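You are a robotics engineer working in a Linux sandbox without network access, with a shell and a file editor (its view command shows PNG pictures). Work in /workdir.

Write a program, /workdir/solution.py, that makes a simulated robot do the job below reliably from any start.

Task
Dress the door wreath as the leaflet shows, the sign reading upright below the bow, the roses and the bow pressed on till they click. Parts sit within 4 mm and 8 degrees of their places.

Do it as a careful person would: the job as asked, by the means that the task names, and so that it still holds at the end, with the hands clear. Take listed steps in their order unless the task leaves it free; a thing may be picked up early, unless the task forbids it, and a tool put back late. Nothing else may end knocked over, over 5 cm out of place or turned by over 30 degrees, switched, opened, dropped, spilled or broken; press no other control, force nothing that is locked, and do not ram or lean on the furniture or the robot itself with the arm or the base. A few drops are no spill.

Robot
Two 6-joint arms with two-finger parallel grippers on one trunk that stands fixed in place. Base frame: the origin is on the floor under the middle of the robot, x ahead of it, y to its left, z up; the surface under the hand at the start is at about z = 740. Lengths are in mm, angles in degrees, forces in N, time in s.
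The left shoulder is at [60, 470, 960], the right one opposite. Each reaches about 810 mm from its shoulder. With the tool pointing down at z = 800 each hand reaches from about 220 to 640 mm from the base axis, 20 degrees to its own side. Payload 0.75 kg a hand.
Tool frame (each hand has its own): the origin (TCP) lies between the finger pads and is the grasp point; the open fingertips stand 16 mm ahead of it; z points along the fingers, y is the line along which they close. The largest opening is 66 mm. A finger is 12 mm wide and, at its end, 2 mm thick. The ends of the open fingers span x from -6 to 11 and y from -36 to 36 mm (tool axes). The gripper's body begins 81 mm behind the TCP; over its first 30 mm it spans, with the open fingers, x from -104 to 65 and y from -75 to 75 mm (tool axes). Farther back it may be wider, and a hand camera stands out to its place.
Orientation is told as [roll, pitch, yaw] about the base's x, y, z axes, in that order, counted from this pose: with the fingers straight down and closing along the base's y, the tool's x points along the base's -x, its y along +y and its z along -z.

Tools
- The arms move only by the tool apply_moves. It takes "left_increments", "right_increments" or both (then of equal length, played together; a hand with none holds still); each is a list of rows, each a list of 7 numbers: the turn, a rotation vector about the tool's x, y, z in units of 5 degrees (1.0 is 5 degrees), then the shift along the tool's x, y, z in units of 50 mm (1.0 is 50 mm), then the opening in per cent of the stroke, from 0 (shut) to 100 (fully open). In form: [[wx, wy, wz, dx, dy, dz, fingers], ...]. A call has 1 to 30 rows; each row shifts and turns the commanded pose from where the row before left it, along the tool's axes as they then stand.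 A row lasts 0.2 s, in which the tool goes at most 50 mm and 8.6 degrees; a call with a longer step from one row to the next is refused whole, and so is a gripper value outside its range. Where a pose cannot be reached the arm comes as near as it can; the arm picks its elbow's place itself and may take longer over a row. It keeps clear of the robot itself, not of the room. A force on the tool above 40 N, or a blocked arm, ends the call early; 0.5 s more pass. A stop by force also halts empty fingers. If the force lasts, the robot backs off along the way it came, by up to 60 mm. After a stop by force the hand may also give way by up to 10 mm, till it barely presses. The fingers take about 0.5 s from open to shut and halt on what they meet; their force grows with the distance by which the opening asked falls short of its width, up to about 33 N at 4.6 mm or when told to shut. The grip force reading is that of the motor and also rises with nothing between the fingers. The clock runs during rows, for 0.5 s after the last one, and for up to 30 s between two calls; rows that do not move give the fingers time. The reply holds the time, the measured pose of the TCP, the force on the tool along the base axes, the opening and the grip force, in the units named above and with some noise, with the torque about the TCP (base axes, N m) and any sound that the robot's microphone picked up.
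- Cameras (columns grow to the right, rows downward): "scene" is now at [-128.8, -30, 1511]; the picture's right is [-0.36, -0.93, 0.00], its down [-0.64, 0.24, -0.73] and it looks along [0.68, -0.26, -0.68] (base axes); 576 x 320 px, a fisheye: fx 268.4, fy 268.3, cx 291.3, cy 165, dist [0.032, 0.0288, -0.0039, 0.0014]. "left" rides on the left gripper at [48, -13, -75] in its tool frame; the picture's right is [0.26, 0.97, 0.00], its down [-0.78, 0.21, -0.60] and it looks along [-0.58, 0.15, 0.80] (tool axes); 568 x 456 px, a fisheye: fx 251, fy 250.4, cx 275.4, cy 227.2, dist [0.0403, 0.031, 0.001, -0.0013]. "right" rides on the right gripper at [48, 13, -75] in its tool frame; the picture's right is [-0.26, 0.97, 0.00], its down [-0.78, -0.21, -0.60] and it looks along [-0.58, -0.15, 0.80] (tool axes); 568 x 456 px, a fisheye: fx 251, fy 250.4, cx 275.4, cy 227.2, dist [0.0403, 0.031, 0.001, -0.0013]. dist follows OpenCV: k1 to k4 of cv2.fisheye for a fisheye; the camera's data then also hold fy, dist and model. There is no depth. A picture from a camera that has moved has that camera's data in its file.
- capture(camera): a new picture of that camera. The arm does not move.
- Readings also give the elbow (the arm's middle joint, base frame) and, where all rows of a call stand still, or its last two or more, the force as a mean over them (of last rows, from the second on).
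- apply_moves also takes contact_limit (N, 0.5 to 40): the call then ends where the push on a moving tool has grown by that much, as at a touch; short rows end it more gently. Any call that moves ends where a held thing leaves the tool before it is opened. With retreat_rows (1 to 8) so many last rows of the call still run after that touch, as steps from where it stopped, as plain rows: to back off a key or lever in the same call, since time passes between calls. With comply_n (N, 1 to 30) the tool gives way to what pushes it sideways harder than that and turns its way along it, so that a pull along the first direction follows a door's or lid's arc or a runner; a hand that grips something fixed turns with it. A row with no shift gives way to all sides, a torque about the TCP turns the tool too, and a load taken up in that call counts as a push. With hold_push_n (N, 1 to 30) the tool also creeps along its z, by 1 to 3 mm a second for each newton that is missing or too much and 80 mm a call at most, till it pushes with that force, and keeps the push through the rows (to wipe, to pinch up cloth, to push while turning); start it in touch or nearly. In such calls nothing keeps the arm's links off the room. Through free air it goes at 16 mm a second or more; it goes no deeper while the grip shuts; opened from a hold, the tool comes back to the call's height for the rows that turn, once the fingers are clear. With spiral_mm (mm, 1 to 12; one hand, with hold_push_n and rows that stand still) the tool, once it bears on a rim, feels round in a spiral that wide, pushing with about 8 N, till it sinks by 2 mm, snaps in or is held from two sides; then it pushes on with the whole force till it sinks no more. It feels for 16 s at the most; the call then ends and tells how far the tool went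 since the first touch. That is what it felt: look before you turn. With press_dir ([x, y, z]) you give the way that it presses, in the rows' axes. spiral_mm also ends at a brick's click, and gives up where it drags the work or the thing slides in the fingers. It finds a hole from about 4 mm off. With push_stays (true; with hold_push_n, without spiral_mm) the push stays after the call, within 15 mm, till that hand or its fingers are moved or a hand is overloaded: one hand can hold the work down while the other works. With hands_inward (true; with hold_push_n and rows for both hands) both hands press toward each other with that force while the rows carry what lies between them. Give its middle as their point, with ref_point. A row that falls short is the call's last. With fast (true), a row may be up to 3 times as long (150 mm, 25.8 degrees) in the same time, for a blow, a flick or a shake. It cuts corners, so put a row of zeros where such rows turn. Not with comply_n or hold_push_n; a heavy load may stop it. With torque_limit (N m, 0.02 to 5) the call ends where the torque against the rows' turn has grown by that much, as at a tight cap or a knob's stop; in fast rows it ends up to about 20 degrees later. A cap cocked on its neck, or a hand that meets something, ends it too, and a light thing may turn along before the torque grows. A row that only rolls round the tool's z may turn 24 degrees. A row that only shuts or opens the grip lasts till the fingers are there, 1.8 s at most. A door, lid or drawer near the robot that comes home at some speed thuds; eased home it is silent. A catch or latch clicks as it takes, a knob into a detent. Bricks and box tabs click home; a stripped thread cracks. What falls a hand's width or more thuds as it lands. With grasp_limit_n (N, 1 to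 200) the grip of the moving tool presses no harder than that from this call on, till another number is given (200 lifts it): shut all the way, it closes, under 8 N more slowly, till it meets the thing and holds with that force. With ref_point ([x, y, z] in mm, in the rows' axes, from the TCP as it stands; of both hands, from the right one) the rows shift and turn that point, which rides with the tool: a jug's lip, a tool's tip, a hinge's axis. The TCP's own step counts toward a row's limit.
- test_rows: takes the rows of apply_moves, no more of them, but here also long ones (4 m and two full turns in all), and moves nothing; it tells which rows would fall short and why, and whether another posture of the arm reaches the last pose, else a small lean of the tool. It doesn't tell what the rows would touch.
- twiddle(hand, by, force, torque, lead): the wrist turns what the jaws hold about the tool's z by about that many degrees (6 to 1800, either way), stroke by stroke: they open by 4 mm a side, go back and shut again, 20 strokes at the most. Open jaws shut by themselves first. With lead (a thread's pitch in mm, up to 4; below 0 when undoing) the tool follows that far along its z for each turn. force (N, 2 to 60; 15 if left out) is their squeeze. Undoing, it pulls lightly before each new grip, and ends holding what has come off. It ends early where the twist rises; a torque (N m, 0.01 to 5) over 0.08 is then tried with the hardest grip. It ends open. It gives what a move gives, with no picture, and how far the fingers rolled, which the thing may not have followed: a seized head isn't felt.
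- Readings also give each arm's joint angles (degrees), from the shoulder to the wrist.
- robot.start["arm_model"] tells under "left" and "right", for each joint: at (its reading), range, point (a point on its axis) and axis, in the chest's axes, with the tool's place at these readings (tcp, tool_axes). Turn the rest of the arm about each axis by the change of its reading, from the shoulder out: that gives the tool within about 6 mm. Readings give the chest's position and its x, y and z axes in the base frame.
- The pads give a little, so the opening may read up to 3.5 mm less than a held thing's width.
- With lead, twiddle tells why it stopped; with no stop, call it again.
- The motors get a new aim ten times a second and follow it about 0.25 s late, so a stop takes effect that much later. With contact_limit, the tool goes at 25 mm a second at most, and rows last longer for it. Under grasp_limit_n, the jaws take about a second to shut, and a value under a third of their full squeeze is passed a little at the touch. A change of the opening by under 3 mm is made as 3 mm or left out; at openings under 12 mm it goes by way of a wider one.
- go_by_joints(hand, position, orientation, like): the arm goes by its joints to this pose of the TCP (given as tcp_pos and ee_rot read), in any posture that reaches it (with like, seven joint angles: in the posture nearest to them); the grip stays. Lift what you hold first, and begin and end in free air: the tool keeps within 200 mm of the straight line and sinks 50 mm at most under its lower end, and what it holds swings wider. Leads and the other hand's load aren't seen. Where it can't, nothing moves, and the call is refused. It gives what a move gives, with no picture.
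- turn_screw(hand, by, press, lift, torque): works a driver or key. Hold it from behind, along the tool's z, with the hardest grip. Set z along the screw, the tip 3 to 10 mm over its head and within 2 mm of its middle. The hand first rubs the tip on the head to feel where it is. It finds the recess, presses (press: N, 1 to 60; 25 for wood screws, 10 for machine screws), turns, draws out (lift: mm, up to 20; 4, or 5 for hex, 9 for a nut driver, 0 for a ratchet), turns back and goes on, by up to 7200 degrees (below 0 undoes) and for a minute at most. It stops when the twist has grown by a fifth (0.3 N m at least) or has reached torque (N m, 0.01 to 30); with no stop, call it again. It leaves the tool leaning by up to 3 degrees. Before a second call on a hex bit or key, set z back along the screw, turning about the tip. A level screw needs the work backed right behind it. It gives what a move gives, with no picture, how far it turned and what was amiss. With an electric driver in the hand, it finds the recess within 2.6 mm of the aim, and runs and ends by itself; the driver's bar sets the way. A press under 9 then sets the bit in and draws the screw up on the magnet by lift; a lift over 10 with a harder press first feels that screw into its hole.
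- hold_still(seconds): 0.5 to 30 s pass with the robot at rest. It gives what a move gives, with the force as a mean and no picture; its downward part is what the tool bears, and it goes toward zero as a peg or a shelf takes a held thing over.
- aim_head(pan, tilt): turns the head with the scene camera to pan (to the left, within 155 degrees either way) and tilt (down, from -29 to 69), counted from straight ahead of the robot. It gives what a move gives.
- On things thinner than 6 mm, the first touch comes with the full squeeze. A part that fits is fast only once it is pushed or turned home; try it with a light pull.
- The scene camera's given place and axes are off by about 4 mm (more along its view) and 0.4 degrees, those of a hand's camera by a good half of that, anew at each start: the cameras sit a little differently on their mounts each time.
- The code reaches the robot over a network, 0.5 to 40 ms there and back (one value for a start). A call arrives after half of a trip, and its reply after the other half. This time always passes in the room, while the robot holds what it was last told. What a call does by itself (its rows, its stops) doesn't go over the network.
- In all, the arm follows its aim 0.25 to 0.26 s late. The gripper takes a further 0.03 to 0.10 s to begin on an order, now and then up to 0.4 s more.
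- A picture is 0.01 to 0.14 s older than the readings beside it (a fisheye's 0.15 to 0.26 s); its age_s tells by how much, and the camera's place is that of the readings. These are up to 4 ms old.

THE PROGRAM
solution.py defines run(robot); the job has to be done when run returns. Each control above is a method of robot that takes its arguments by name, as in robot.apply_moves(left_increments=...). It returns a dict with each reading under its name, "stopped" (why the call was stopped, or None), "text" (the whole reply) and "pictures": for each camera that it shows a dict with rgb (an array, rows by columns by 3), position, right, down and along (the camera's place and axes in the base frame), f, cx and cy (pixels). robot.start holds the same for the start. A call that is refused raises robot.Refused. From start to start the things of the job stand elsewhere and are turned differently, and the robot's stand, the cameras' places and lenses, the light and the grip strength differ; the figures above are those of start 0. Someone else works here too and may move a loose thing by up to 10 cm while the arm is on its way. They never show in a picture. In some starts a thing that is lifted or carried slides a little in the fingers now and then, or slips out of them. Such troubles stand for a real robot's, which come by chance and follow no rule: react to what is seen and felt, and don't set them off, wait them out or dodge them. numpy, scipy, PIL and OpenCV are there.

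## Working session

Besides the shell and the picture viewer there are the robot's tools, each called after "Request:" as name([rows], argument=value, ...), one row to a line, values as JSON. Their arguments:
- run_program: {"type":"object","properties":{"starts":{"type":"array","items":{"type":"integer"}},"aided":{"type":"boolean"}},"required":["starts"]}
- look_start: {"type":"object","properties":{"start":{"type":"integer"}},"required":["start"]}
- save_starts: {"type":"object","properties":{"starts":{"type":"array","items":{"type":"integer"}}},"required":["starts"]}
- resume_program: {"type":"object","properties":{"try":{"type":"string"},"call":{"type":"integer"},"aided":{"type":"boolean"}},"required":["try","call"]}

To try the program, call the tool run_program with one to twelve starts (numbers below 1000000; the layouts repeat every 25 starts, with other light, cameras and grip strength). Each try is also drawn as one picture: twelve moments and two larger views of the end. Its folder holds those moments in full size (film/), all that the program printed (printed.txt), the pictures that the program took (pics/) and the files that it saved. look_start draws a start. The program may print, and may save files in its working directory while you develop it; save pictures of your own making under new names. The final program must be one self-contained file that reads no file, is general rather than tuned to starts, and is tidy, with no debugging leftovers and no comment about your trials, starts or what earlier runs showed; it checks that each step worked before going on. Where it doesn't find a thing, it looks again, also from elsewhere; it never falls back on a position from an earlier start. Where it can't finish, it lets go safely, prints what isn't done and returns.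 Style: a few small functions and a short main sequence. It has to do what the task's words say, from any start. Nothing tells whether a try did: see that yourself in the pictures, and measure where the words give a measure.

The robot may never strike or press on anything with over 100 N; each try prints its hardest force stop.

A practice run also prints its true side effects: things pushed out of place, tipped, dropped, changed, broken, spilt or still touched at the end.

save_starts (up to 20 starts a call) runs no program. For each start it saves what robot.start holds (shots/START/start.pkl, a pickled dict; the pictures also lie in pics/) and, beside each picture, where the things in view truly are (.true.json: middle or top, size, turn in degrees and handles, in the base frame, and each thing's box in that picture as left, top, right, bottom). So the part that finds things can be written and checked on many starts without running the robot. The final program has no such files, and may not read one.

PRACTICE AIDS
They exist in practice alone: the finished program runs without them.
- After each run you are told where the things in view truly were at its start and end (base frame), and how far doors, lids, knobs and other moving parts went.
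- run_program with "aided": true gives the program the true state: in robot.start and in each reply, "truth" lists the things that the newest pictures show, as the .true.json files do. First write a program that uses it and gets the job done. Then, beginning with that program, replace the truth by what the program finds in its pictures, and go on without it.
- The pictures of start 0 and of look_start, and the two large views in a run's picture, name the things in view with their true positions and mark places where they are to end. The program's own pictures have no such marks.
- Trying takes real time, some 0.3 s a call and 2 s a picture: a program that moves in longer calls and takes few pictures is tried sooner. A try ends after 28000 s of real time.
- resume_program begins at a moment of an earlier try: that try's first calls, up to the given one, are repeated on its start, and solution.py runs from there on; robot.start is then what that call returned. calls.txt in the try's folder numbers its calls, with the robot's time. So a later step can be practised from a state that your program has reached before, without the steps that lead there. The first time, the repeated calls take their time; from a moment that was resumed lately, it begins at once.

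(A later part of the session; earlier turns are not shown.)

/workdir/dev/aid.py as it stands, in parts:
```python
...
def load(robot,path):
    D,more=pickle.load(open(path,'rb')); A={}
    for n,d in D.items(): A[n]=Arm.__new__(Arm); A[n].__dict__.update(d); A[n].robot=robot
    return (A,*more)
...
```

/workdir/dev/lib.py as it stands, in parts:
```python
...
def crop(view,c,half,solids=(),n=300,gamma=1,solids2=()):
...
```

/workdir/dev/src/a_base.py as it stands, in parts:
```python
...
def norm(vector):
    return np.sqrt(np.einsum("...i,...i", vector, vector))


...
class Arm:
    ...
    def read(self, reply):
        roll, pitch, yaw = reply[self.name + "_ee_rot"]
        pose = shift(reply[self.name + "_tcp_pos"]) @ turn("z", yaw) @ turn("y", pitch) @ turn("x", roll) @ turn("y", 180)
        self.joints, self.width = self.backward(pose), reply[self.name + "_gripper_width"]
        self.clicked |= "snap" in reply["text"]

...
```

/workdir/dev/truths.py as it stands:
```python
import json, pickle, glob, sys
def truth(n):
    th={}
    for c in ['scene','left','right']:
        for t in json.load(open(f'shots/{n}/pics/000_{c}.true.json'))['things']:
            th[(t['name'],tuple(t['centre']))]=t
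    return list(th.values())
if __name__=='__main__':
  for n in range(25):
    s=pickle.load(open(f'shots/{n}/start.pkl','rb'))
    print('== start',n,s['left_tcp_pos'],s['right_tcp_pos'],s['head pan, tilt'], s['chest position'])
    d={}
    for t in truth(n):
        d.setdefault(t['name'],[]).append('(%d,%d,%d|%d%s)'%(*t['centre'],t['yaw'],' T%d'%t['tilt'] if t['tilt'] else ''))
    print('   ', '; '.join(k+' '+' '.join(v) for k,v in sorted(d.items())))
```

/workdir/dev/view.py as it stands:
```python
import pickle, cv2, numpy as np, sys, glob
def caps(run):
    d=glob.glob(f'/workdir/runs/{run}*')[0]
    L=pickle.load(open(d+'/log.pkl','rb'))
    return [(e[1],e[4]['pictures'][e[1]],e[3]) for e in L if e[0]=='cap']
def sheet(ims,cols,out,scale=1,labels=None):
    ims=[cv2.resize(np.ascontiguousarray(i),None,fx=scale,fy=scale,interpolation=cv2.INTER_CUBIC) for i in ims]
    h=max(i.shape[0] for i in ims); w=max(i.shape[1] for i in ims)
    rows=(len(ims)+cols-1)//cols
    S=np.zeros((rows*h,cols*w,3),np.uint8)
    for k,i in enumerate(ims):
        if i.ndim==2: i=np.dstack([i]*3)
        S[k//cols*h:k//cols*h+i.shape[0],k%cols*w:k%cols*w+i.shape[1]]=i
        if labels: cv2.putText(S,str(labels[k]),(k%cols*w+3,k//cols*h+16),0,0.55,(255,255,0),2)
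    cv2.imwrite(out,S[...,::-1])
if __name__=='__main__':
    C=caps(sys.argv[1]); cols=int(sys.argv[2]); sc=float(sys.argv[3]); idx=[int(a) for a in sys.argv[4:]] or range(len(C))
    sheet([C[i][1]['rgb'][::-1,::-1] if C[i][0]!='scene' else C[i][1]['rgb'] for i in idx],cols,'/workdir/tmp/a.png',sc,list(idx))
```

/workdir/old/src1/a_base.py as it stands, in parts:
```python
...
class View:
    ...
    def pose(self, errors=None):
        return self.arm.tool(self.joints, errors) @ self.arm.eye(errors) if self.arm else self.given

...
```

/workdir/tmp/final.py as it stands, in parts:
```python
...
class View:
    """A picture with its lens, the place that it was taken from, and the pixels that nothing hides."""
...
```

View /workdir/tmp/a.png

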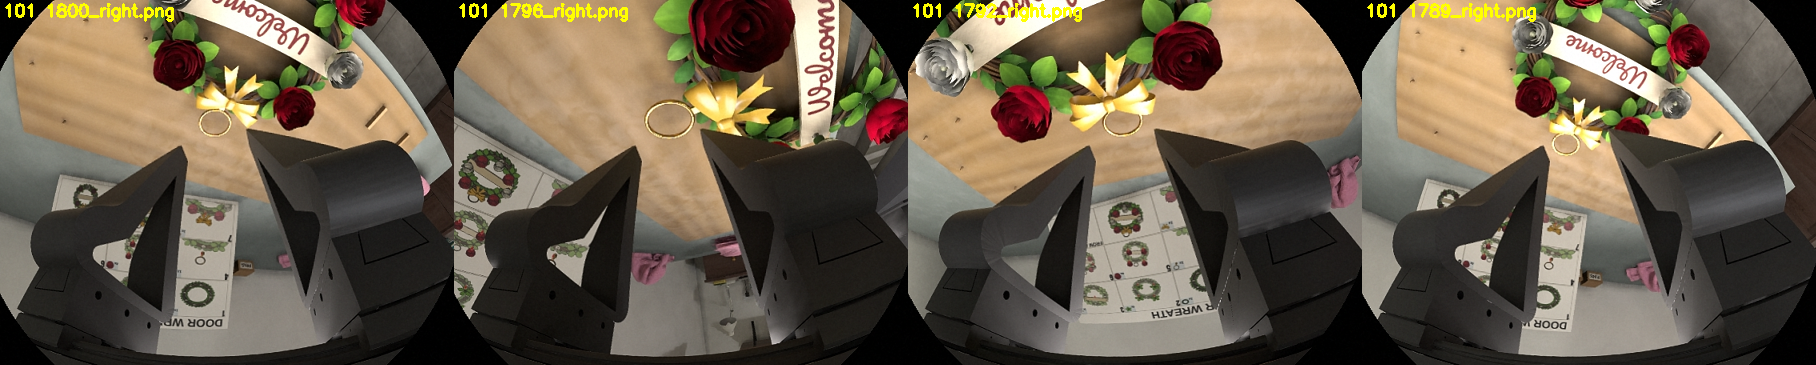

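Request:
run_program(starts=[112,113,114,115,116,117,118,119,120,121,122,124], aided=false)

```text
start 112: the program ran to its end; ended at 1997 s after 1428 calls; force stops 0; side effects: none; picture: runs/053_start112/film.png
truly, at the start (base frame, mm): vine ring middle [503.0, -13.0, 772.0], turned -91.0 degrees; leaf rosette middle [685.0, 338.0, 754.0], turned 112.0 degrees; leaf rosette middle [633.0, 196.0, 754.0], turned -66.0 degrees; leaf rosette middle [532.0, 352.0, 754.0], turned 177.0 degrees; leaf rosette middle [480.0, 222.0, 754.0], turned -102.0 degrees; welcome sign middle [397.0, 254.0, 761.0], turned -91.0 degrees; hanging loop middle [605.0, -220.0, 754.0], turned 114.0 degrees; red rose head middle [332.0, -138.0, 771.0], turned -165.0 degrees; red rose head middle [458.0, -287.0, 771.0], turned -91.0 degrees; red rose head middle [590.0, -323.0, 771.0], turned 59.0 degrees; red rose head middle [539.0, -508.0, 762.0], turned -137.0 degrees; white rose head middle [309.0, 118.0, 760.0], turned -7.0 degrees; white rose head middle [505.0, -178.0, 769.0], turned 84.0 degrees; white rose head middle [386.0, -464.0, 760.0], turned -153.0 degrees; gold bow middle [747.0, -318.0, 754.0], turned -95.0 degrees; wreath board middle [508.0, -13.0, 749.0], turned -91.0 degrees
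truly, at the end (base frame, mm): vine ring middle [442.0, -19.0, 772.0], turned -84.0 degrees; leaf rosette middle [507.0, 63.0, 780.0], turned 60.0 degrees; leaf rosette middle [517.0, -83.0, 780.0], turned -158.0 degrees; leaf rosette middle [362.0, 46.0, 780.0], turned 134.0 degrees; leaf rosette middle [380.0, -101.0, 780.0], turned -86.0 degrees; welcome sign middle [443.0, -19.0, 777.0], turned -84.0 degrees; red rose head middle [505.0, 59.0, 808.0], turned -131.0 degrees; red rose head middle [364.0, 44.0, 808.0], turned -123.0 degrees; red rose head middle [520.0, -81.0, 808.0], turned 92.0 degrees; red rose head middle [380.0, -97.0, 808.0], turned -67.0 degrees; white rose head middle [431.0, 81.0, 807.0], turned 74.0 degrees; white rose head middle [343.0, -30.0, 807.0], turned 170.0 degrees; white rose head middle [453.0, -118.0, 807.0], turned -134.0 degrees; gold bow middle [529.0, -9.0, 800.0], turned -86.0 degrees; folded pink t-shirt middle [495.0, 525.0, 771.0], turned -89.0 degrees; folded pink t-shirt middle [505.0, 529.0, 750.0], turned -91.0 degrees
The wreath is dressed.

start 113: the program ran to its end; ended at 2024 s after 1432 calls; force stops 0; side effects: none; picture: runs/053_start113/film.png
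truly, at the start (base frame, mm): vine ring middle [490.0, -20.0, 772.0], turned -90.0 degrees; leaf rosette middle [668.0, 348.0, 754.0], turned 98.0 degrees; leaf rosette middle [642.0, 174.0, 754.0], turned -139.0 degrees; leaf rosette middle [490.0, 345.0, 754.0], turned 176.0 degrees; leaf rosette middle [504.0, 194.0, 754.0], turned -15.0 degrees; welcome sign middle [380.0, 245.0, 761.0], turned -90.0 degrees; hanging loop middle [612.0, -220.0, 754.0], turned -90.0 degrees; red rose head middle [365.0, -210.0, 771.0], turned -90.0 degrees; red rose head middle [424.0, -294.0, 771.0], turned -120.0 degrees; red rose head middle [355.0, -440.0, 759.0], turned -173.0 degrees; red rose head middle [559.0, -516.0, 762.0], turned -171.0 degrees; white rose head middle [516.0, -291.0, 769.0], turned -86.0 degrees; white rose head middle [450.0, -210.0, 769.0], turned -90.0 degrees; white rose head middle [447.0, -380.0, 769.0], turned -90.0 degrees; gold bow middle [633.0, -332.0, 763.0], turned -167.0 degrees; wreath board middle [495.0, -20.0, 749.0], turned -90.0 degrees
truly, at the end (base frame, mm): vine ring middle [413.0, -50.0, 772.0], turned -83.0 degrees; leaf rosette middle [478.0, 33.0, 780.0], turned 61.0 degrees; leaf rosette middle [488.0, -113.0, 780.0], turned -157.0 degrees; leaf rosette middle [332.0, 16.0, 780.0], turned 135.0 degrees; leaf rosette middle [352.0, -132.0, 780.0], turned -82.0 degrees; welcome sign middle [414.0, -49.0, 777.0], turned -83.0 degrees; hanging loop middle [545.0, -34.0, 779.0], turned -82.0 degrees; red rose head middle [475.0, 29.0, 808.0], turned -170.0 degrees; red rose head middle [335.0, 12.0, 808.0], turned 175.0 degrees; red rose head middle [492.0, -112.0, 808.0], turned -31.0 degrees; red rose head middle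 [351.0, -128.0, 808.0], turned -111.0 degrees; white rose head middle [314.0, -61.0, 807.0], turned 9.0 degrees; white rose head middle [402.0, 50.0, 807.0], turned -141.0 degrees; white rose head middle [425.0, -149.0, 807.0], turned -87.0 degrees; gold bow middle [500.0, -39.0, 800.0], turned -86.0 degrees; folded pink t-shirt middle [495.0, 526.0, 771.0], turned -89.0 degrees
The wreath is dressed.

start 114: the program ran to its end; ended at 2175 s after 1595 calls; force stops 0; side effects: none; picture: runs/053_start114/film.png
truly, at the start (base frame, mm): vine ring middle [490.0, 30.0, 772.0], turned -90.0 degrees; leaf rosette middle [667.0, 363.0, 754.0], turned -141.0 degrees; leaf rosette middle [644.0, 236.0, 754.0], turned 135.0 degrees; leaf rosette middle [503.0, 362.0, 754.0], turned -40.0 degrees; leaf rosette middle [504.0, 244.0, 754.0], turned -15.0 degrees; welcome sign middle [380.0, 295.0, 761.0], turned -90.0 degrees; hanging loop middle [612.0, -170.0, 754.0], turned -90.0 degrees; red rose head middle [325.0, 25.0, 771.0], turned 0.0 degrees; red rose head middle [450.0, -311.0, 771.0], turned -54.0 degrees; red rose head middle [325.0, -331.0, 771.0], turned 99.0 degrees; red rose head middle [580.0, -445.0, 762.0], turned -128.0 degrees; white rose head middle [365.0, -219.0, 769.0], turned 114.0 degrees; white rose head middle [527.0, -153.0, 769.0], turned -1.0 degrees; white rose head middle [420.0, -422.0, 760.0], turned 9.0 degrees; gold bow middle [666.0, -346.0, 763.0], turned -180.0 degrees; wreath board middle [495.0, 30.0, 749.0], turned -90.0 degrees
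truly, at the end (base frame, mm): vine ring middle [437.0, -15.0, 772.0], turned -92.0 degrees; leaf rosette middle [507.0, 51.0, 780.0], turned -164.0 degrees; leaf rosette middle [502.0, -90.0, 780.0], turned -164.0 degrees; leaf rosette middle [369.0, 54.0, 780.0], turned -92.0 degrees; leaf rosette middle [364.0, -87.0, 780.0], turned -93.0 degrees; welcome sign middle [437.0, -16.0, 777.0], turned -92.0 degrees; red rose head middle [510.0, 53.0, 808.0], turned -91.0 degrees; red rose head middle [369.0, 58.0, 808.0], turned -101.0 degrees; red rose head middle [505.0, -89.0, 808.0], turned 17.0 degrees; red rose head middle [364.0, -83.0, 808.0], turned -64.0 degrees; white rose head middle [337.0, -12.0, 807.0], turned 133.0 degrees; white rose head middle [441.0, 85.0, 807.0], turned -51.0 degrees; white rose head middle [433.0, -115.0, 807.0], turned 2.0 degrees; gold bow middle [524.0, -19.0, 800.0], turned -91.0 degrees; folded pink t-shirt middle [495.0, 575.0, 771.0], turned -89.0 degrees; folded pink t-shirt middle [505.0, 579.0, 750.0], turned -91.0 degrees
The wreath is dressed.

start 115: the program ran to its end; ended at 2826 s after 1864 calls; force stops 0; side effects: none; picture: runs/053_start115/film.png
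truly, at the start (base frame, mm): vine ring middle [490.0, 80.0, 772.0], turned -90.0 degrees; leaf rosette middle [664.0, 445.0, 754.0], turned -23.0 degrees; leaf rosette middle [617.0, 291.0, 754.0], turned -65.0 degrees; leaf rosette middle [522.0, 437.0, 754.0], turned 82.0 degrees; leaf rosette middle [504.0, 294.0, 754.0], turned -15.0 degrees; welcome sign middle [380.0, 345.0, 761.0], turned -90.0 degrees; hanging loop middle [600.0, -115.0, 754.0], turned -118.0 degrees; red rose head middle [346.0, -96.0, 771.0], turned 113.0 degrees; red rose head middle [456.0, -187.0, 771.0], turned 121.0 degrees; red rose head middle [585.0, -381.0, 762.0], turned -70.0 degrees; red rose head middle [351.0, -178.0, 771.0], turned -11.0 degrees; white rose head middle [297.0, -256.0, 758.0], turned -135.0 degrees; white rose head middle [450.0, -110.0, 769.0], turned -90.0 degrees; white rose head middle [399.0, -374.0, 760.0], turned -3.0 degrees; gold bow middle [748.0, -226.0, 754.0], turned -145.0 degrees; wreath board middle [495.0, 80.0, 749.0], turned -90.0 degrees
truly, at the end (base frame, mm): vine ring middle [420.0, 30.0, 772.0], turned -81.0 degrees; leaf rosette middle [480.0, 107.0, 780.0], turned -81.0 degrees; leaf rosette middle [497.0, -30.0, 780.0], turned -155.0 degrees; leaf rosette middle [341.0, 92.0, 780.0], turned 64.0 degrees; leaf rosette middle [365.0, -51.0, 780.0], turned -6.0 degrees; welcome sign middle [420.0, 31.0, 777.0], turned -81.0 degrees; hanging loop middle [550.0, 52.0, 777.0], turned -79.0 degrees; red rose head middle [479.0, 111.0, 808.0], turned -161.0 degrees; red rose head middle [501.0, -29.0, 808.0], turned 71.0 degrees; red rose head middle [361.0, -51.0, 808.0], turned 0.0 degrees; red rose head middle [339.0, 89.0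, 808.0], turned -58.0 degrees; white rose head middle [436.0, -69.0, 807.0], turned 119.0 degrees; white rose head middle [405.0, 129.0, 807.0], turned -127.0 degrees; white rose head middle [321.0, 15.0, 807.0], turned 5.0 degrees; gold bow middle [758.0, -240.0, 764.0], turned -148.0 degrees; folded pink t-shirt middle [495.0, 625.0, 771.0], turned -89.0 degrees
Not done: the bow on the top peg (the bow is out of reach).

start 116: the program ran to its end; ended at 2239 s after 1567 calls; force stops 0; side effects: none; picture: runs/053_start116/film.png
truly, at the start (base frame, mm): vine ring middle [440.0, 130.0, 772.0], turned -90.0 degrees; leaf rosette middle [730.0, 396.0, 745.0], turned 110.0 degrees; leaf rosette middle [596.0, 350.0, 754.0], turned -61.0 degrees; leaf rosette middle [451.0, 477.0, 754.0], turned 63.0 degrees; leaf rosette middle [454.0, 344.0, 754.0], turned -15.0 degrees; welcome sign middle [330.0, 395.0, 761.0], turned -90.0 degrees; hanging loop middle [554.0, -62.0, 754.0], turned 48.0 degrees; red rose head middle [322.0, -39.0, 771.0], turned 107.0 degrees; red rose head middle [400.0, -145.0, 771.0], turned -90.0 degrees; red rose head middle [301.0, -329.0, 762.0], turned 106.0 degrees; red rose head middle [479.0, -342.0, 762.0], turned -3.0 degrees; white rose head middle [315.0, -145.0, 769.0], turned -90.0 degrees; white rose head middle [456.0, -38.0, 769.0], turned 105.0 degrees; white rose head middle [388.0, -221.0, 769.0], turned -85.0 degrees; gold bow middle [592.0, -201.0, 763.0], turned -100.0 degrees; wreath board middle [445.0, 130.0, 749.0], turned -90.0 degrees
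truly, at the end (base frame, mm): vine ring middle [369.0, 75.0, 772.0], turned -93.0 degrees; leaf rosette middle [441.0, 145.0, 780.0], turned 121.0 degrees; leaf rosette middle [435.0, -3.0, 780.0], turned -92.0 degrees; leaf rosette middle [305.0, 153.0, 780.0], turned 48.0 degrees; leaf rosette middle [298.0, 7.0, 780.0], turned -19.0 degrees; welcome sign middle [369.0, 76.0, 777.0], turned -93.0 degrees; hanging loop middle [501.0, 68.0, 779.0], turned -93.0 degrees; red rose head middle [443.0, 142.0, 808.0], turned 174.0 degrees; red rose head middle [302.0, 150.0, 808.0], turned -126.0 degrees; red rose head middle [294.0, 8.0, 808.0], turned 73.0 degrees; red rose head middle [435.0, 1.0, 808.0], turned 102.0 degrees; white rose head middle [269.0, 81.0, 807.0], turned -108.0 degrees; white rose head middle [374.0, 175.0, 807.0], turned 175.0 degrees; white rose head middle [363.0, -25.0, 807.0], turned -64.0 degrees; gold bow middle [456.0, 70.0, 800.0], turned -94.0 degrees; folded pink t-shirt middle [445.0, 675.0, 771.0], turned -89.0 degrees
The wreath is dressed.

start 117: the program ran to its end; ended at 2015 s after 1432 calls; force stops 0; side effects: none; picture: runs/053_start117/film.png
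truly, at the start (base frame, mm): vine ring middle [440.0, 80.0, 772.0], turned -90.0 degrees; leaf rosette middle [694.0, 443.0, 745.0], turned -138.0 degrees; leaf rosette middle [567.0, 292.0, 754.0], turned -65.0 degrees; leaf rosette middle [477.0, 455.0, 754.0], turned 3.0 degrees; leaf rosette middle [416.0, 296.0, 754.0], turned -88.0 degrees; welcome sign middle [330.0, 345.0, 761.0], turned -90.0 degrees; hanging loop middle [612.0, -63.0, 754.0], turned -163.0 degrees; red rose head middle [342.0, -136.0, 771.0], turned 84.0 degrees; red rose head middle [388.0, -278.0, 771.0], turned 3.0 degrees; red rose head middle [285.0, -220.0, 771.0], turned 23.0 degrees; red rose head middle [492.0, -348.0, 762.0], turned 147.0 degrees; white rose head middle [555.0, -235.0, 769.0], turned 56.0 degrees; white rose head middle [435.0, -97.0, 769.0], turned -25.0 degrees; white rose head middle [400.0, -369.0, 760.0], turned -85.0 degrees; gold bow middle [698.0, -237.0, 754.0], turned -67.0 degrees; wreath board middle [445.0, 80.0, 749.0], turned -90.0 degrees
truly, at the end (base frame, mm): vine ring middle [371.0, 46.0, 772.0], turned -93.0 degrees; leaf rosette middle [445.0, 110.0, 780.0], turned -93.0 degrees; leaf rosette middle [434.0, -29.0, 780.0], turned -167.0 degrees; leaf rosette middle [308.0, 119.0, 780.0], turned -20.0 degrees; leaf rosette middle [297.0, -25.0, 780.0], turned -96.0 degrees; welcome sign middle [371.0, 46.0, 777.0], turned -93.0 degrees; hanging loop middle [503.0, 41.0, 779.0], turned -91.0 degrees; red rose head middle [445.0, 113.0, 808.0], turned 50.0 degrees; red rose head middle [438.0, -28.0, 808.0], turned 95.0 degrees; red rose head middle [304.0, 120.0, 808.0], turned -54.0 degrees; red rose head middle [297.0, -21.0,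 808.0], turned 141.0 degrees; white rose head middle [271.0, 51.0, 807.0], turned 130.0 degrees; white rose head middle [376.0, 146.0, 807.0], turned -65.0 degrees; white rose head middle [366.0, -54.0, 807.0], turned -94.0 degrees; gold bow middle [458.0, 42.0, 800.0], turned -94.0 degrees; folded pink t-shirt middle [445.0, 625.0, 771.0], turned -89.0 degrees
The wreath is dressed.

start 118: the program ran to its end; ended at 2313 s after 1607 calls; force stops 0; side effects: none; picture: runs/053_start118/film.png
truly, at the start (base frame, mm): vine ring middle [490.0, -70.0, 772.0], turned -90.0 degrees; leaf rosette middle [731.0, 309.0, 745.0], turned 63.0 degrees; leaf rosette middle [617.0, 141.0, 754.0], turned -65.0 degrees; leaf rosette middle [503.0, 262.0, 754.0], turned -40.0 degrees; leaf rosette middle [504.0, 144.0, 754.0], turned -15.0 degrees; welcome sign middle [380.0, 195.0, 761.0], turned -90.0 degrees; hanging loop middle [612.0, -270.0, 754.0], turned -90.0 degrees; red rose head middle [321.0, -199.0, 771.0], turned -10.0 degrees; red rose head middle [443.0, -373.0, 771.0], turned 23.0 degrees; red rose head middle [332.0, -490.0, 759.0], turned 113.0 degrees; red rose head middle [528.0, -543.0, 762.0], turned 159.0 degrees; white rose head middle [365.0, -345.0, 769.0], turned -90.0 degrees; white rose head middle [507.0, -247.0, 769.0], turned -105.0 degrees; white rose head middle [418.0, -452.0, 769.0], turned -30.0 degrees; gold bow middle [647.0, -458.0, 763.0], turned -36.0 degrees; wreath board middle [495.0, -70.0, 749.0], turned -90.0 degrees
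truly, at the end (base frame, mm): vine ring middle [422.0, -45.0, 772.0], turned -92.0 degrees; leaf rosette middle [498.0, 22.0, 780.0], turned -21.0 degrees; leaf rosette middle [490.0, -122.0, 780.0], turned -92.0 degrees; leaf rosette middle [354.0, 24.0, 780.0], turned -91.0 degrees; leaf rosette middle [353.0, -115.0, 780.0], turned -21.0 degrees; welcome sign middle [422.0, -44.0, 777.0], turned -92.0 degrees; hanging loop middle [554.0, -50.0, 779.0], turned -92.0 degrees; red rose head middle [494.0, 23.0, 808.0], turned -90.0 degrees; red rose head middle [353.0, 28.0, 808.0], turned 147.0 degrees; red rose head middle [490.0, -118.0, 808.0], turned -126.0 degrees; red rose head middle [349.0, -113.0, 808.0], turned -133.0 degrees; white rose head middle [322.0, -42.0, 807.0], turned -37.0 degrees; white rose head middle [425.0, 55.0, 807.0], turned -43.0 degrees; white rose head middle [418.0, -145.0, 807.0], turned -29.0 degrees; gold bow middle [509.0, -48.0, 800.0], turned -93.0 degrees; folded pink t-shirt middle [495.0, 475.0, 771.0], turned -89.0 degrees
The wreath is dressed.

start 119: the program ran to its end; ended at 2138 s after 1521 calls; force stops 0; side effects: none; picture: runs/053_start119/film.png
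truly, at the start (base frame, mm): vine ring middle [422.0, 130.0, 772.0], turned -178.0 degrees; leaf rosette middle [610.0, 492.0, 754.0], turned 164.0 degrees; leaf rosette middle [589.0, 322.0, 754.0], turned -94.0 degrees; leaf rosette middle [495.0, 494.0, 754.0], turned -73.0 degrees; leaf rosette middle [454.0, 344.0, 754.0], turned -15.0 degrees; welcome sign middle [330.0, 395.0, 761.0], turned -90.0 degrees; hanging loop middle [620.0, 68.0, 754.0], turned -89.0 degrees; red rose head middle [315.0, -60.0, 771.0], turned -90.0 degrees; red rose head middle [381.0, -139.0, 771.0], turned -155.0 degrees; red rose head middle [289.0, -338.0, 762.0], turned -152.0 degrees; red rose head middle [513.0, -232.0, 771.0], turned 125.0 degrees; white rose head middle [483.0, -139.0, 769.0], turned 105.0 degrees; white rose head middle [457.0, -42.0, 769.0], turned 61.0 degrees; white rose head middle [409.0, -300.0, 760.0], turned -76.0 degrees; gold bow middle [683.0, -232.0, 754.0], turned -70.0 degrees; wreath board middle [445.0, 130.0, 749.0], turned -90.0 degrees
truly, at the end (base frame, mm): vine ring middle [381.0, 80.0, 772.0], turned -90.0 degrees; leaf rosette middle [454.0, 154.0, 780.0], turned 52.0 degrees; leaf rosette middle [449.0, 9.0, 780.0], turned -163.0 degrees; leaf rosette middle [311.0, 147.0, 780.0], turned -89.0 degrees; leaf rosette middle [315.0, 8.0, 780.0], turned -17.0 degrees; welcome sign middle [382.0, 81.0, 777.0], turned -90.0 degrees; hanging loop middle [514.0, 81.0, 779.0], turned -89.0 degrees; red rose head middle [452.0, 151.0, 808.0], turned -66.0 degrees; red rose head middle [310.0, 151.0, 808.0], turned 164.0 degrees; red rose head middle [311.0, 9.0, 808.0], turned 146.0 degrees; red rose head middle [452.0, 9.0,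 808.0], turned -152.0 degrees; white rose head middle [281.0, 80.0, 807.0], turned 160.0 degrees; white rose head middle [381.0, 180.0, 807.0], turned -58.0 degrees; white rose head middle [381.0, -20.0, 807.0], turned -107.0 degrees; gold bow middle [469.0, 80.0, 800.0], turned -88.0 degrees; folded pink t-shirt middle [445.0, 675.0, 771.0], turned -89.0 degrees
The wreath is dressed.

start 120: the program ran to its end; ended at 2110 s after 1537 calls; force stops 0; side effects: none; picture: runs/053_start120/film.png
truly, at the start (base frame, mm): vine ring middle [540.0, -20.0, 772.0], turned -90.0 degrees; leaf rosette middle [665.0, 311.0, 754.0], turned -90.0 degrees; leaf rosette middle [646.0, 174.0, 754.0], turned 93.0 degrees; leaf rosette middle [538.0, 358.0, 754.0], turned -96.0 degrees; leaf rosette middle [517.0, 189.0, 754.0], turned -71.0 degrees; welcome sign middle [430.0, 245.0, 761.0], turned -90.0 degrees; hanging loop middle [662.0, -220.0, 754.0], turned -90.0 degrees; red rose head middle [435.0, -219.0, 771.0], turned 1.0 degrees; red rose head middle [549.0, -361.0, 771.0], turned 97.0 degrees; red rose head middle [420.0, -482.0, 762.0], turned -102.0 degrees; red rose head middle [625.0, -343.0, 771.0], turned -163.0 degrees; white rose head middle [415.0, -295.0, 769.0], turned -90.0 degrees; white rose head middle [512.0, -226.0, 769.0], turned -176.0 degrees; white rose head middle [511.0, -472.0, 760.0], turned -20.0 degrees; gold bow middle [759.0, -386.0, 754.0], turned 123.0 degrees; wreath board middle [545.0, -20.0, 749.0], turned -90.0 degrees
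truly, at the end (base frame, mm): vine ring middle [422.0, -58.0, 772.0], turned -89.0 degrees; leaf rosette middle [492.0, 10.0, 780.0], turned -88.0 degrees; leaf rosette middle [496.0, -124.0, 780.0], turned 53.0 degrees; leaf rosette middle [346.0, 11.0, 780.0], turned -161.0 degrees; leaf rosette middle [348.0, -131.0, 780.0], turned -161.0 degrees; welcome sign middle [423.0, -58.0, 777.0], turned -89.0 degrees; hanging loop middle [554.0, -57.0, 779.0], turned -92.0 degrees; red rose head middle [492.0, 14.0, 808.0], turned -53.0 degrees; red rose head middle [350.0, 12.0, 808.0], turned -157.0 degrees; red rose head middle [352.0, -129.0, 808.0], turned -58.0 degrees; red rose head middle [494.0, -127.0, 808.0], turned -160.0 degrees; white rose head middle [322.0, -59.0, 807.0], turned -111.0 degrees; white rose head middle [421.0, 42.0, 807.0], turned 142.0 degrees; white rose head middle [424.0, -158.0, 807.0], turned -14.0 degrees; gold bow middle [510.0, -57.0, 800.0], turned -87.0 degrees; folded pink t-shirt middle [545.0, 526.0, 771.0], turned -89.0 degrees
The wreath is dressed.

start 121: the program ran to its end; ended at 2252 s after 1630 calls; force stops 0; side effects: none; picture: runs/053_start121/film.png
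truly, at the start (base frame, mm): vine ring middle [422.0, 10.0, 772.0], turned 179.0 degrees; leaf rosette middle [633.0, 397.0, 754.0], turned -112.0 degrees; leaf rosette middle [636.0, 224.0, 754.0], turned 160.0 degrees; leaf rosette middle [501.0, 398.0, 754.0], turned -154.0 degrees; leaf rosette middle [504.0, 244.0, 754.0], turned -15.0 degrees; welcome sign middle [380.0, 295.0, 761.0], turned -90.0 degrees; hanging loop middle [626.0, 100.0, 754.0], turned -36.0 degrees; red rose head middle [382.0, -167.0, 771.0], turned 0.0 degrees; red rose head middle [450.0, -245.0, 771.0], turned -90.0 degrees; red rose head middle [322.0, -422.0, 762.0], turned -6.0 degrees; red rose head middle [547.0, -198.0, 771.0], turned 108.0 degrees; white rose head middle [331.0, -255.0, 769.0], turned 62.0 degrees; white rose head middle [450.0, -160.0, 769.0], turned -90.0 degrees; white rose head middle [493.0, -425.0, 760.0], turned 127.0 degrees; gold bow middle [633.0, -316.0, 763.0], turned -54.0 degrees; wreath board middle [495.0, 30.0, 749.0], turned -90.0 degrees
truly, at the end (base frame, mm): vine ring middle [429.0, 5.0, 772.0], turned -85.0 degrees; leaf rosette middle [490.0, 80.0, 780.0], turned -158.0 degrees; leaf rosette middle [350.0, 72.0, 780.0], turned 133.0 degrees; leaf rosette middle [507.0, -56.0, 780.0], turned 55.0 degrees; leaf rosette middle [364.0, -75.0, 780.0], turned -86.0 degrees; welcome sign middle [429.0, 5.0, 777.0], turned -85.0 degrees; hanging loop middle [560.0, 18.0, 779.0], turned -80.0 degrees; red rose head middle [494.0, 81.0, 808.0], turned -98.0 degrees; red rose head middle [505.0, -60.0, 808.0], turned -144.0 degrees; red rose head middle [364.0, -71.0, 808.0], turned 44.0 degrees; red rose head middle [353.0, 70.0, 808.0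], turned 107.0 degrees; white rose head middle [329.0, -3.0, 807.0], turned 109.0 degrees; white rose head middle [421.0, 104.0, 807.0], turned -141.0 degrees; white rose head middle [437.0, -95.0, 807.0], turned 136.0 degrees; gold bow middle [516.0, 13.0, 800.0], turned -91.0 degrees; folded pink t-shirt middle [495.0, 575.0, 771.0], turned -89.0 degrees
The wreath is dressed.

start 122: the program ran to its end; ended at 2300 s after 1614 calls; force stops 0; side effects: none; picture: runs/053_start122/film.png
truly, at the start (base frame, mm): vine ring middle [490.0, 30.0, 772.0], turned -90.0 degrees; leaf rosette middle [724.0, 384.0, 745.0], turned -134.0 degrees; leaf rosette middle [646.0, 230.0, 754.0], turned 14.0 degrees; leaf rosette middle [481.0, 395.0, 754.0], turned -168.0 degrees; leaf rosette middle [528.0, 245.0, 754.0], turned -3.0 degrees; welcome sign middle [380.0, 295.0, 761.0], turned -90.0 degrees; hanging loop middle [597.0, -184.0, 754.0], turned 37.0 degrees; red rose head middle [365.0, -160.0, 771.0], turned -90.0 degrees; red rose head middle [445.0, -272.0, 771.0], turned 129.0 degrees; red rose head middle [313.0, -411.0, 762.0], turned 18.0 degrees; red rose head middle [570.0, -389.0, 760.0], turned -57.0 degrees; white rose head middle [296.0, -231.0, 758.0], turned 83.0 degrees; white rose head middle [502.0, -150.0, 769.0], turned -150.0 degrees; white rose head middle [449.0, -418.0, 760.0], turned -78.0 degrees; gold bow middle [684.0, -319.0, 764.0], turned -102.0 degrees; wreath board middle [495.0, 30.0, 749.0], turned -90.0 degrees
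truly, at the end (base frame, mm): vine ring middle [424.0, -17.0, 772.0], turned -90.0 degrees; leaf rosette middle [493.0, 58.0, 780.0], turned 126.0 degrees; leaf rosette middle [498.0, -88.0, 780.0], turned -17.0 degrees; leaf rosette middle [351.0, 58.0, 780.0], turned 127.0 degrees; leaf rosette middle [358.0, -88.0, 780.0], turned -18.0 degrees; welcome sign middle [424.0, -16.0, 777.0], turned -90.0 degrees; hanging loop middle [557.0, -16.0, 779.0], turned -89.0 degrees; red rose head middle [495.0, 54.0, 808.0], turned -15.0 degrees; red rose head middle [354.0, 54.0, 808.0], turned -107.0 degrees; red rose head middle [353.0, -87.0, 808.0], turned 84.0 degrees; red rose head middle [495.0, -87.0, 808.0], turned 51.0 degrees; white rose head middle [424.0, -117.0, 807.0], turned -11.0 degrees; white rose head middle [424.0, 83.0, 807.0], turned 163.0 degrees; white rose head middle [324.0, -16.0, 807.0], turned 75.0 degrees; gold bow middle [512.0, -17.0, 800.0], turned -87.0 degrees; folded pink t-shirt middle [495.0, 575.0, 771.0], turned -89.0 degrees
The wreath is dressed.

start 124: the program ran to its end; ended at 1869 s after 1350 calls; force stops 0; side effects: none; picture: runs/053_start124/film.png
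truly, at the start (base frame, mm): vine ring middle [490.0, 30.0, 772.0], turned -90.0 degrees; leaf rosette middle [676.0, 329.0, 754.0], turned 127.0 degrees; leaf rosette middle [613.0, 212.0, 754.0], turned -96.0 degrees; leaf rosette middle [503.0, 362.0, 754.0], turned -40.0 degrees; leaf rosette middle [504.0, 244.0, 754.0], turned -15.0 degrees; welcome sign middle [380.0, 295.0, 761.0], turned -90.0 degrees; hanging loop middle [612.0, -170.0, 754.0], turned -90.0 degrees; red rose head middle [365.0, -160.0, 771.0], turned -90.0 degrees; red rose head middle [417.0, -263.0, 771.0], turned -90.0 degrees; red rose head middle [315.0, -434.0, 762.0], turned -137.0 degrees; red rose head middle [443.0, -423.0, 762.0], turned -76.0 degrees; white rose head middle [320.0, -91.0, 769.0], turned 168.0 degrees; white rose head middle [511.0, -170.0, 769.0], turned 151.0 degrees; white rose head middle [490.0, -325.0, 769.0], turned 161.0 degrees; gold bow middle [641.0, -376.0, 764.0], turned 173.0 degrees; wreath board middle [495.0, 30.0, 749.0], turned -90.0 degrees
truly, at the end (base frame, mm): vine ring middle [419.0, 34.0, 772.0], turned -91.0 degrees; leaf rosette middle [489.0, 106.0, 780.0], turned 125.0 degrees; leaf rosette middle [484.0, -39.0, 780.0], turned -164.0 degrees; leaf rosette middle [350.0, 102.0, 780.0], turned -91.0 degrees; leaf rosette middle [350.0, -36.0, 780.0], turned -19.0 degrees; welcome sign middle [418.0, 34.0, 777.0], turned -91.0 degrees; red rose head middle [491.0, 103.0, 808.0], turned -17.0 degrees; red rose head middle [350.0, 107.0, 808.0], turned 66.0 degrees; red rose head middle [347.0, -35.0, 808.0], turned -103.0 degrees; red rose head middle [488.0, -38.0, 808.0], turned 52.0 degrees; white rose head middle [421.0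, 134.0, 807.0], turned -82.0 degrees; white rose head middle [319.0, 37.0, 807.0], turned -137.0 degrees; white rose head middle [417.0, -66.0, 807.0], turned 157.0 degrees; gold bow middle [506.0, 33.0, 800.0], turned -94.0 degrees; folded pink t-shirt middle [495.0, 575.0, 771.0], turned -89.0 degrees; folded pink t-shirt middle [505.0, 579.0, 750.0], turned -91.0 degrees
The wreath is dressed.
```

```bash
cd /workdir; cat dev/src/x_log.py; df -h /workdir | tail -1; du -sh runs
```

```text
# ---- development logging
import pickle, time, traceback, os
LOG=[]; KEEP={}; STATE={'n':0,'truth':[],'img':0,'t0':time.time(),'caps':0}
np.set_printoptions(precision=1,suppress=True,linewidth=250,legacy='1.25') if np.__version__[0]=='2' else np.set_printoptions(precision=1,suppress=True,linewidth=250)
def say(*a): print(f'[{STATE["n"]}]',*a,file=open('notes.txt','a'))
KN={'red rose head':RED,'white rose head':WHITE,'leaf rosette':ROSETTE,'gold bow':BOW,'hanging loop':LOOP,'welcome sign':SIGN}
def tpose(t):
    k=KN[t['name']]; off={BOW:[12,0,0],LOOP:[-31.5,0,0],ROSETTE:[0,4.2,0]}.get(k,[0,0,0]); z=t['foot_top_z'][0]
    return shift([*t['centre'][:2],z])@turn('z',t['yaw']+90)@shift(off)
def crop(view,c,half,solids=(),n=240):
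    eye=view.pose[:3,3]; d=np.asarray(c,float)-eye; D=norm(d); d/=D
    r=np.cross(d,[0,0,1.] if eye[2]>300 else [-.7,0,-.7]); r/=norm(r); u=np.cross(r,d); a=np.linspace(-half,half,n)
    uv=view.project(c+a[None,:,None]*r-a[:,None,None]*u).astype(np.float32)
    im=cv2.remap((np.clip(view.colour,0,1)*255).astype(np.uint8),uv,None,cv2.INTER_CUBIC)
    if len(solids):
        P,N,_=outline(view.project,solids,4.0); ok=sample(view.clear,view.project(P))[0]>.9; Q=P-eye; Q=Q*(D/np.maximum(Q@d,1e-3))[:,None]
        for x,y in zip((Q@r)[ok],(Q@u)[ok]):
            if abs(x)<half and abs(y)<half: cv2.circle(im,(int(round((x+half)/(2*half)*(n-1))),int(round((half-y)/(2*half)*(n-1)))),1,(0,255,255),-1)
    return im
def TRACE(*a,draw=None,ring=None,part=None,look=None,pegs=None,only=True,bench=None):
  if bench: KEEP["bench"]=bench
  if not only: return
  try:
    a=[round(float(x),2) if isinstance(x,(float,np.floating)) else x for x in a]; T=STATE['truth']
    if look is not None and T:
        STATE['spy'].capture(camera=look.name); T=STATE['truth']; R=STATE.get('ring'); b=KEEP['bench']
        if R is not None:
            seat=R@turn('z',45*np.rint((yaw_of(b.ring)-yaw_of(R))/45))@seat_on_ring(look.load,pegs); c=[t for t in T if KN.get(t['name']) is look.load and t['foot_top_z'][0]>790]
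            if c: t=min(c,key=lambda t:norm(tpose(t)[:2,3]-seat[:2,3])); a+=['TRUE',(tpose(t)-seat)[:3,3],'tilt',t['tilt'],'yaw',round(wrap(t['yaw']+90-yaw_of(seat),look.load.period))]
    if ring is not None and STATE.get('ring') is not None: a+=['ringerr',(ring-STATE['ring'])[:2,3],round(wrap(yaw_of(ring)-yaw_of(STATE['ring']),45),1)]
    if part is not None:
        c=[t for t in T if KN.get(t['name']) is part[0]]
        if c: t=min(c,key=lambda t:norm(tpose(t)[:3,3]-part[1][:3,3])); a+=['parterr',(part[1]-tpose(t))[:3,3],'T',t['tilt'],'yaw',round(wrap(yaw_of(part[1])-t['yaw']-90,part[0].period))]
    if draw is not None:
        V,k,P=draw; S=[apply(P,s) for s in getattr(k,'solids',k)]; pts=np.concatenate(S); c=(pts.min(0)+pts.max(0))/2; half=max(50,1.15*norm(pts-c).max())
        os.makedirs('draw',exist_ok=True)
        for v in V[:3]:
            STATE['img']+=1; im=crop(v,c,half,S); cv2.putText(im,f'{STATE["img"]} {a[0]}',(2,12),0,.45,(255,255,0),1); cv2.imwrite(f'draw/{STATE["img"]}.jpg',im[...,::-1])
        a+=[f'#{STATE["img"]}']
    say(*a)
    if a[0]=='TROUBLE': print(STATE['n'],a[1])
  except Exception: say('trace failed',a,traceback.format_exc()[-300:])
class Spy:
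    def __init__(s,robot): s.r=robot; s.start=robot.start; s.Refused=robot.Refused
    def __getattr__(s,name):
        def call(**kw):
            assert STATE['n']<KEEP.get('limit',2700),'too many calls'
            r=getattr(s.r,name)(**kw); STATE['n']+=1
            if name=='capture':
                STATE['caps']+=1; STATE['truth']=r.get('truth',[])
                for t in STATE['truth']:
                    if 'vine' in t['name']: STATE['ring']=shift([*t['centre'][:2],DISC])@turn('z',t['yaw']+90)
            h=[l for l in r['text'].split('\n') if 'heard' in l]
            if h or r['stopped']: say('   >>',h,r['stopped'])
            LOG.append((name,kw,{k:v for k,v in r.items() if k!='pictures'})); return r
        return call
main=run
def run(robot):
    spy=STATE['spy']=Spy(robot); t=time.time()
    try: main(spy)
    except Exception: say(traceback.format_exc()); print(traceback.format_exc()[-600:])
    finally:
        say('real time',time.time()-t,'cpu',time.process_time(),'pictures',STATE['caps'])
        pickle.dump(LOG,open('log.pkl','wb'))
        if 'bench' in KEEP: pickle.dump({a.name:(a.errors,a.base,a.mount) for a in KEEP['bench'].arms},open('cal.pkl','wb'))
/dev/vda        252G   23G   59G  29% /
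20G	runs
```

```bash
cd /workdir; cat > tmp/picsheet.py <<'EOF'
import sys,glob,json,cv2,numpy as np,os
exec(open('/workdir/dev/lib.py').read())
d=glob.glob(f'/workdir/runs/{int(sys.argv[1]):03d}_start{sys.argv[2]}')[0]; lo,hi=map(int,sys.argv[3].split('-')); c=np.array(list(map(float,sys.argv[4].split(',')))); half=float(sys.argv[5]) if len(sys.argv)>5 else 90
ims=[];lab=[]
for p in sorted(glob.glob(d+'/pics/*.png'),key=lambda p:int(os.path.basename(p).split('_')[0])):
    n=int(os.path.basename(p).split('_')[0])
    if lo<=n<=hi:
        j=json.load(open(p[:-3]+'json')); j['rgb']=cv2.imread(p)[...,::-1].copy()
        v=View(j)
        if norm(v.pose[:3,3]-c)<float(os.environ.get('D',330)): ims.append(crop(v,c,half,n=200)); lab.append(os.path.basename(p)[:6])
print(len(ims)); sheet(ims[:48],8,'/workdir/tmp/a.png',1,lab)
EOF
cat runs/053_start115/pics/985_*.json 2>/dev/null | head -3; ls runs/053_start115/pics | sort -n | tail -1; python3 - <<'EOF'
import glob,json
p=sorted(glob.glob('/workdir/runs/053_start115/pics/*.json'))[0]; print(json.load(open(p)))
EOF
python3 tmp/picsheet.py 53 115 1250-1900 750,-230,755
```

```text
1931_right.png
{'position': [281.5, 118.7, 1098.1], 'right': [-0.2546, 0.967, 0.0137], 'down': [0.7813, 0.1973, 0.5922], 'along': [0.5699, 0.1615, -0.8057], 'f': 251.0, 'cx': 275.4, 'cy': 227.2, 'fy': 250.4, 'dist': [0.0403, 0.031, 0.001, -0.0013], 'model': 'fisheye', 'age_s': 0.162}
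23
```

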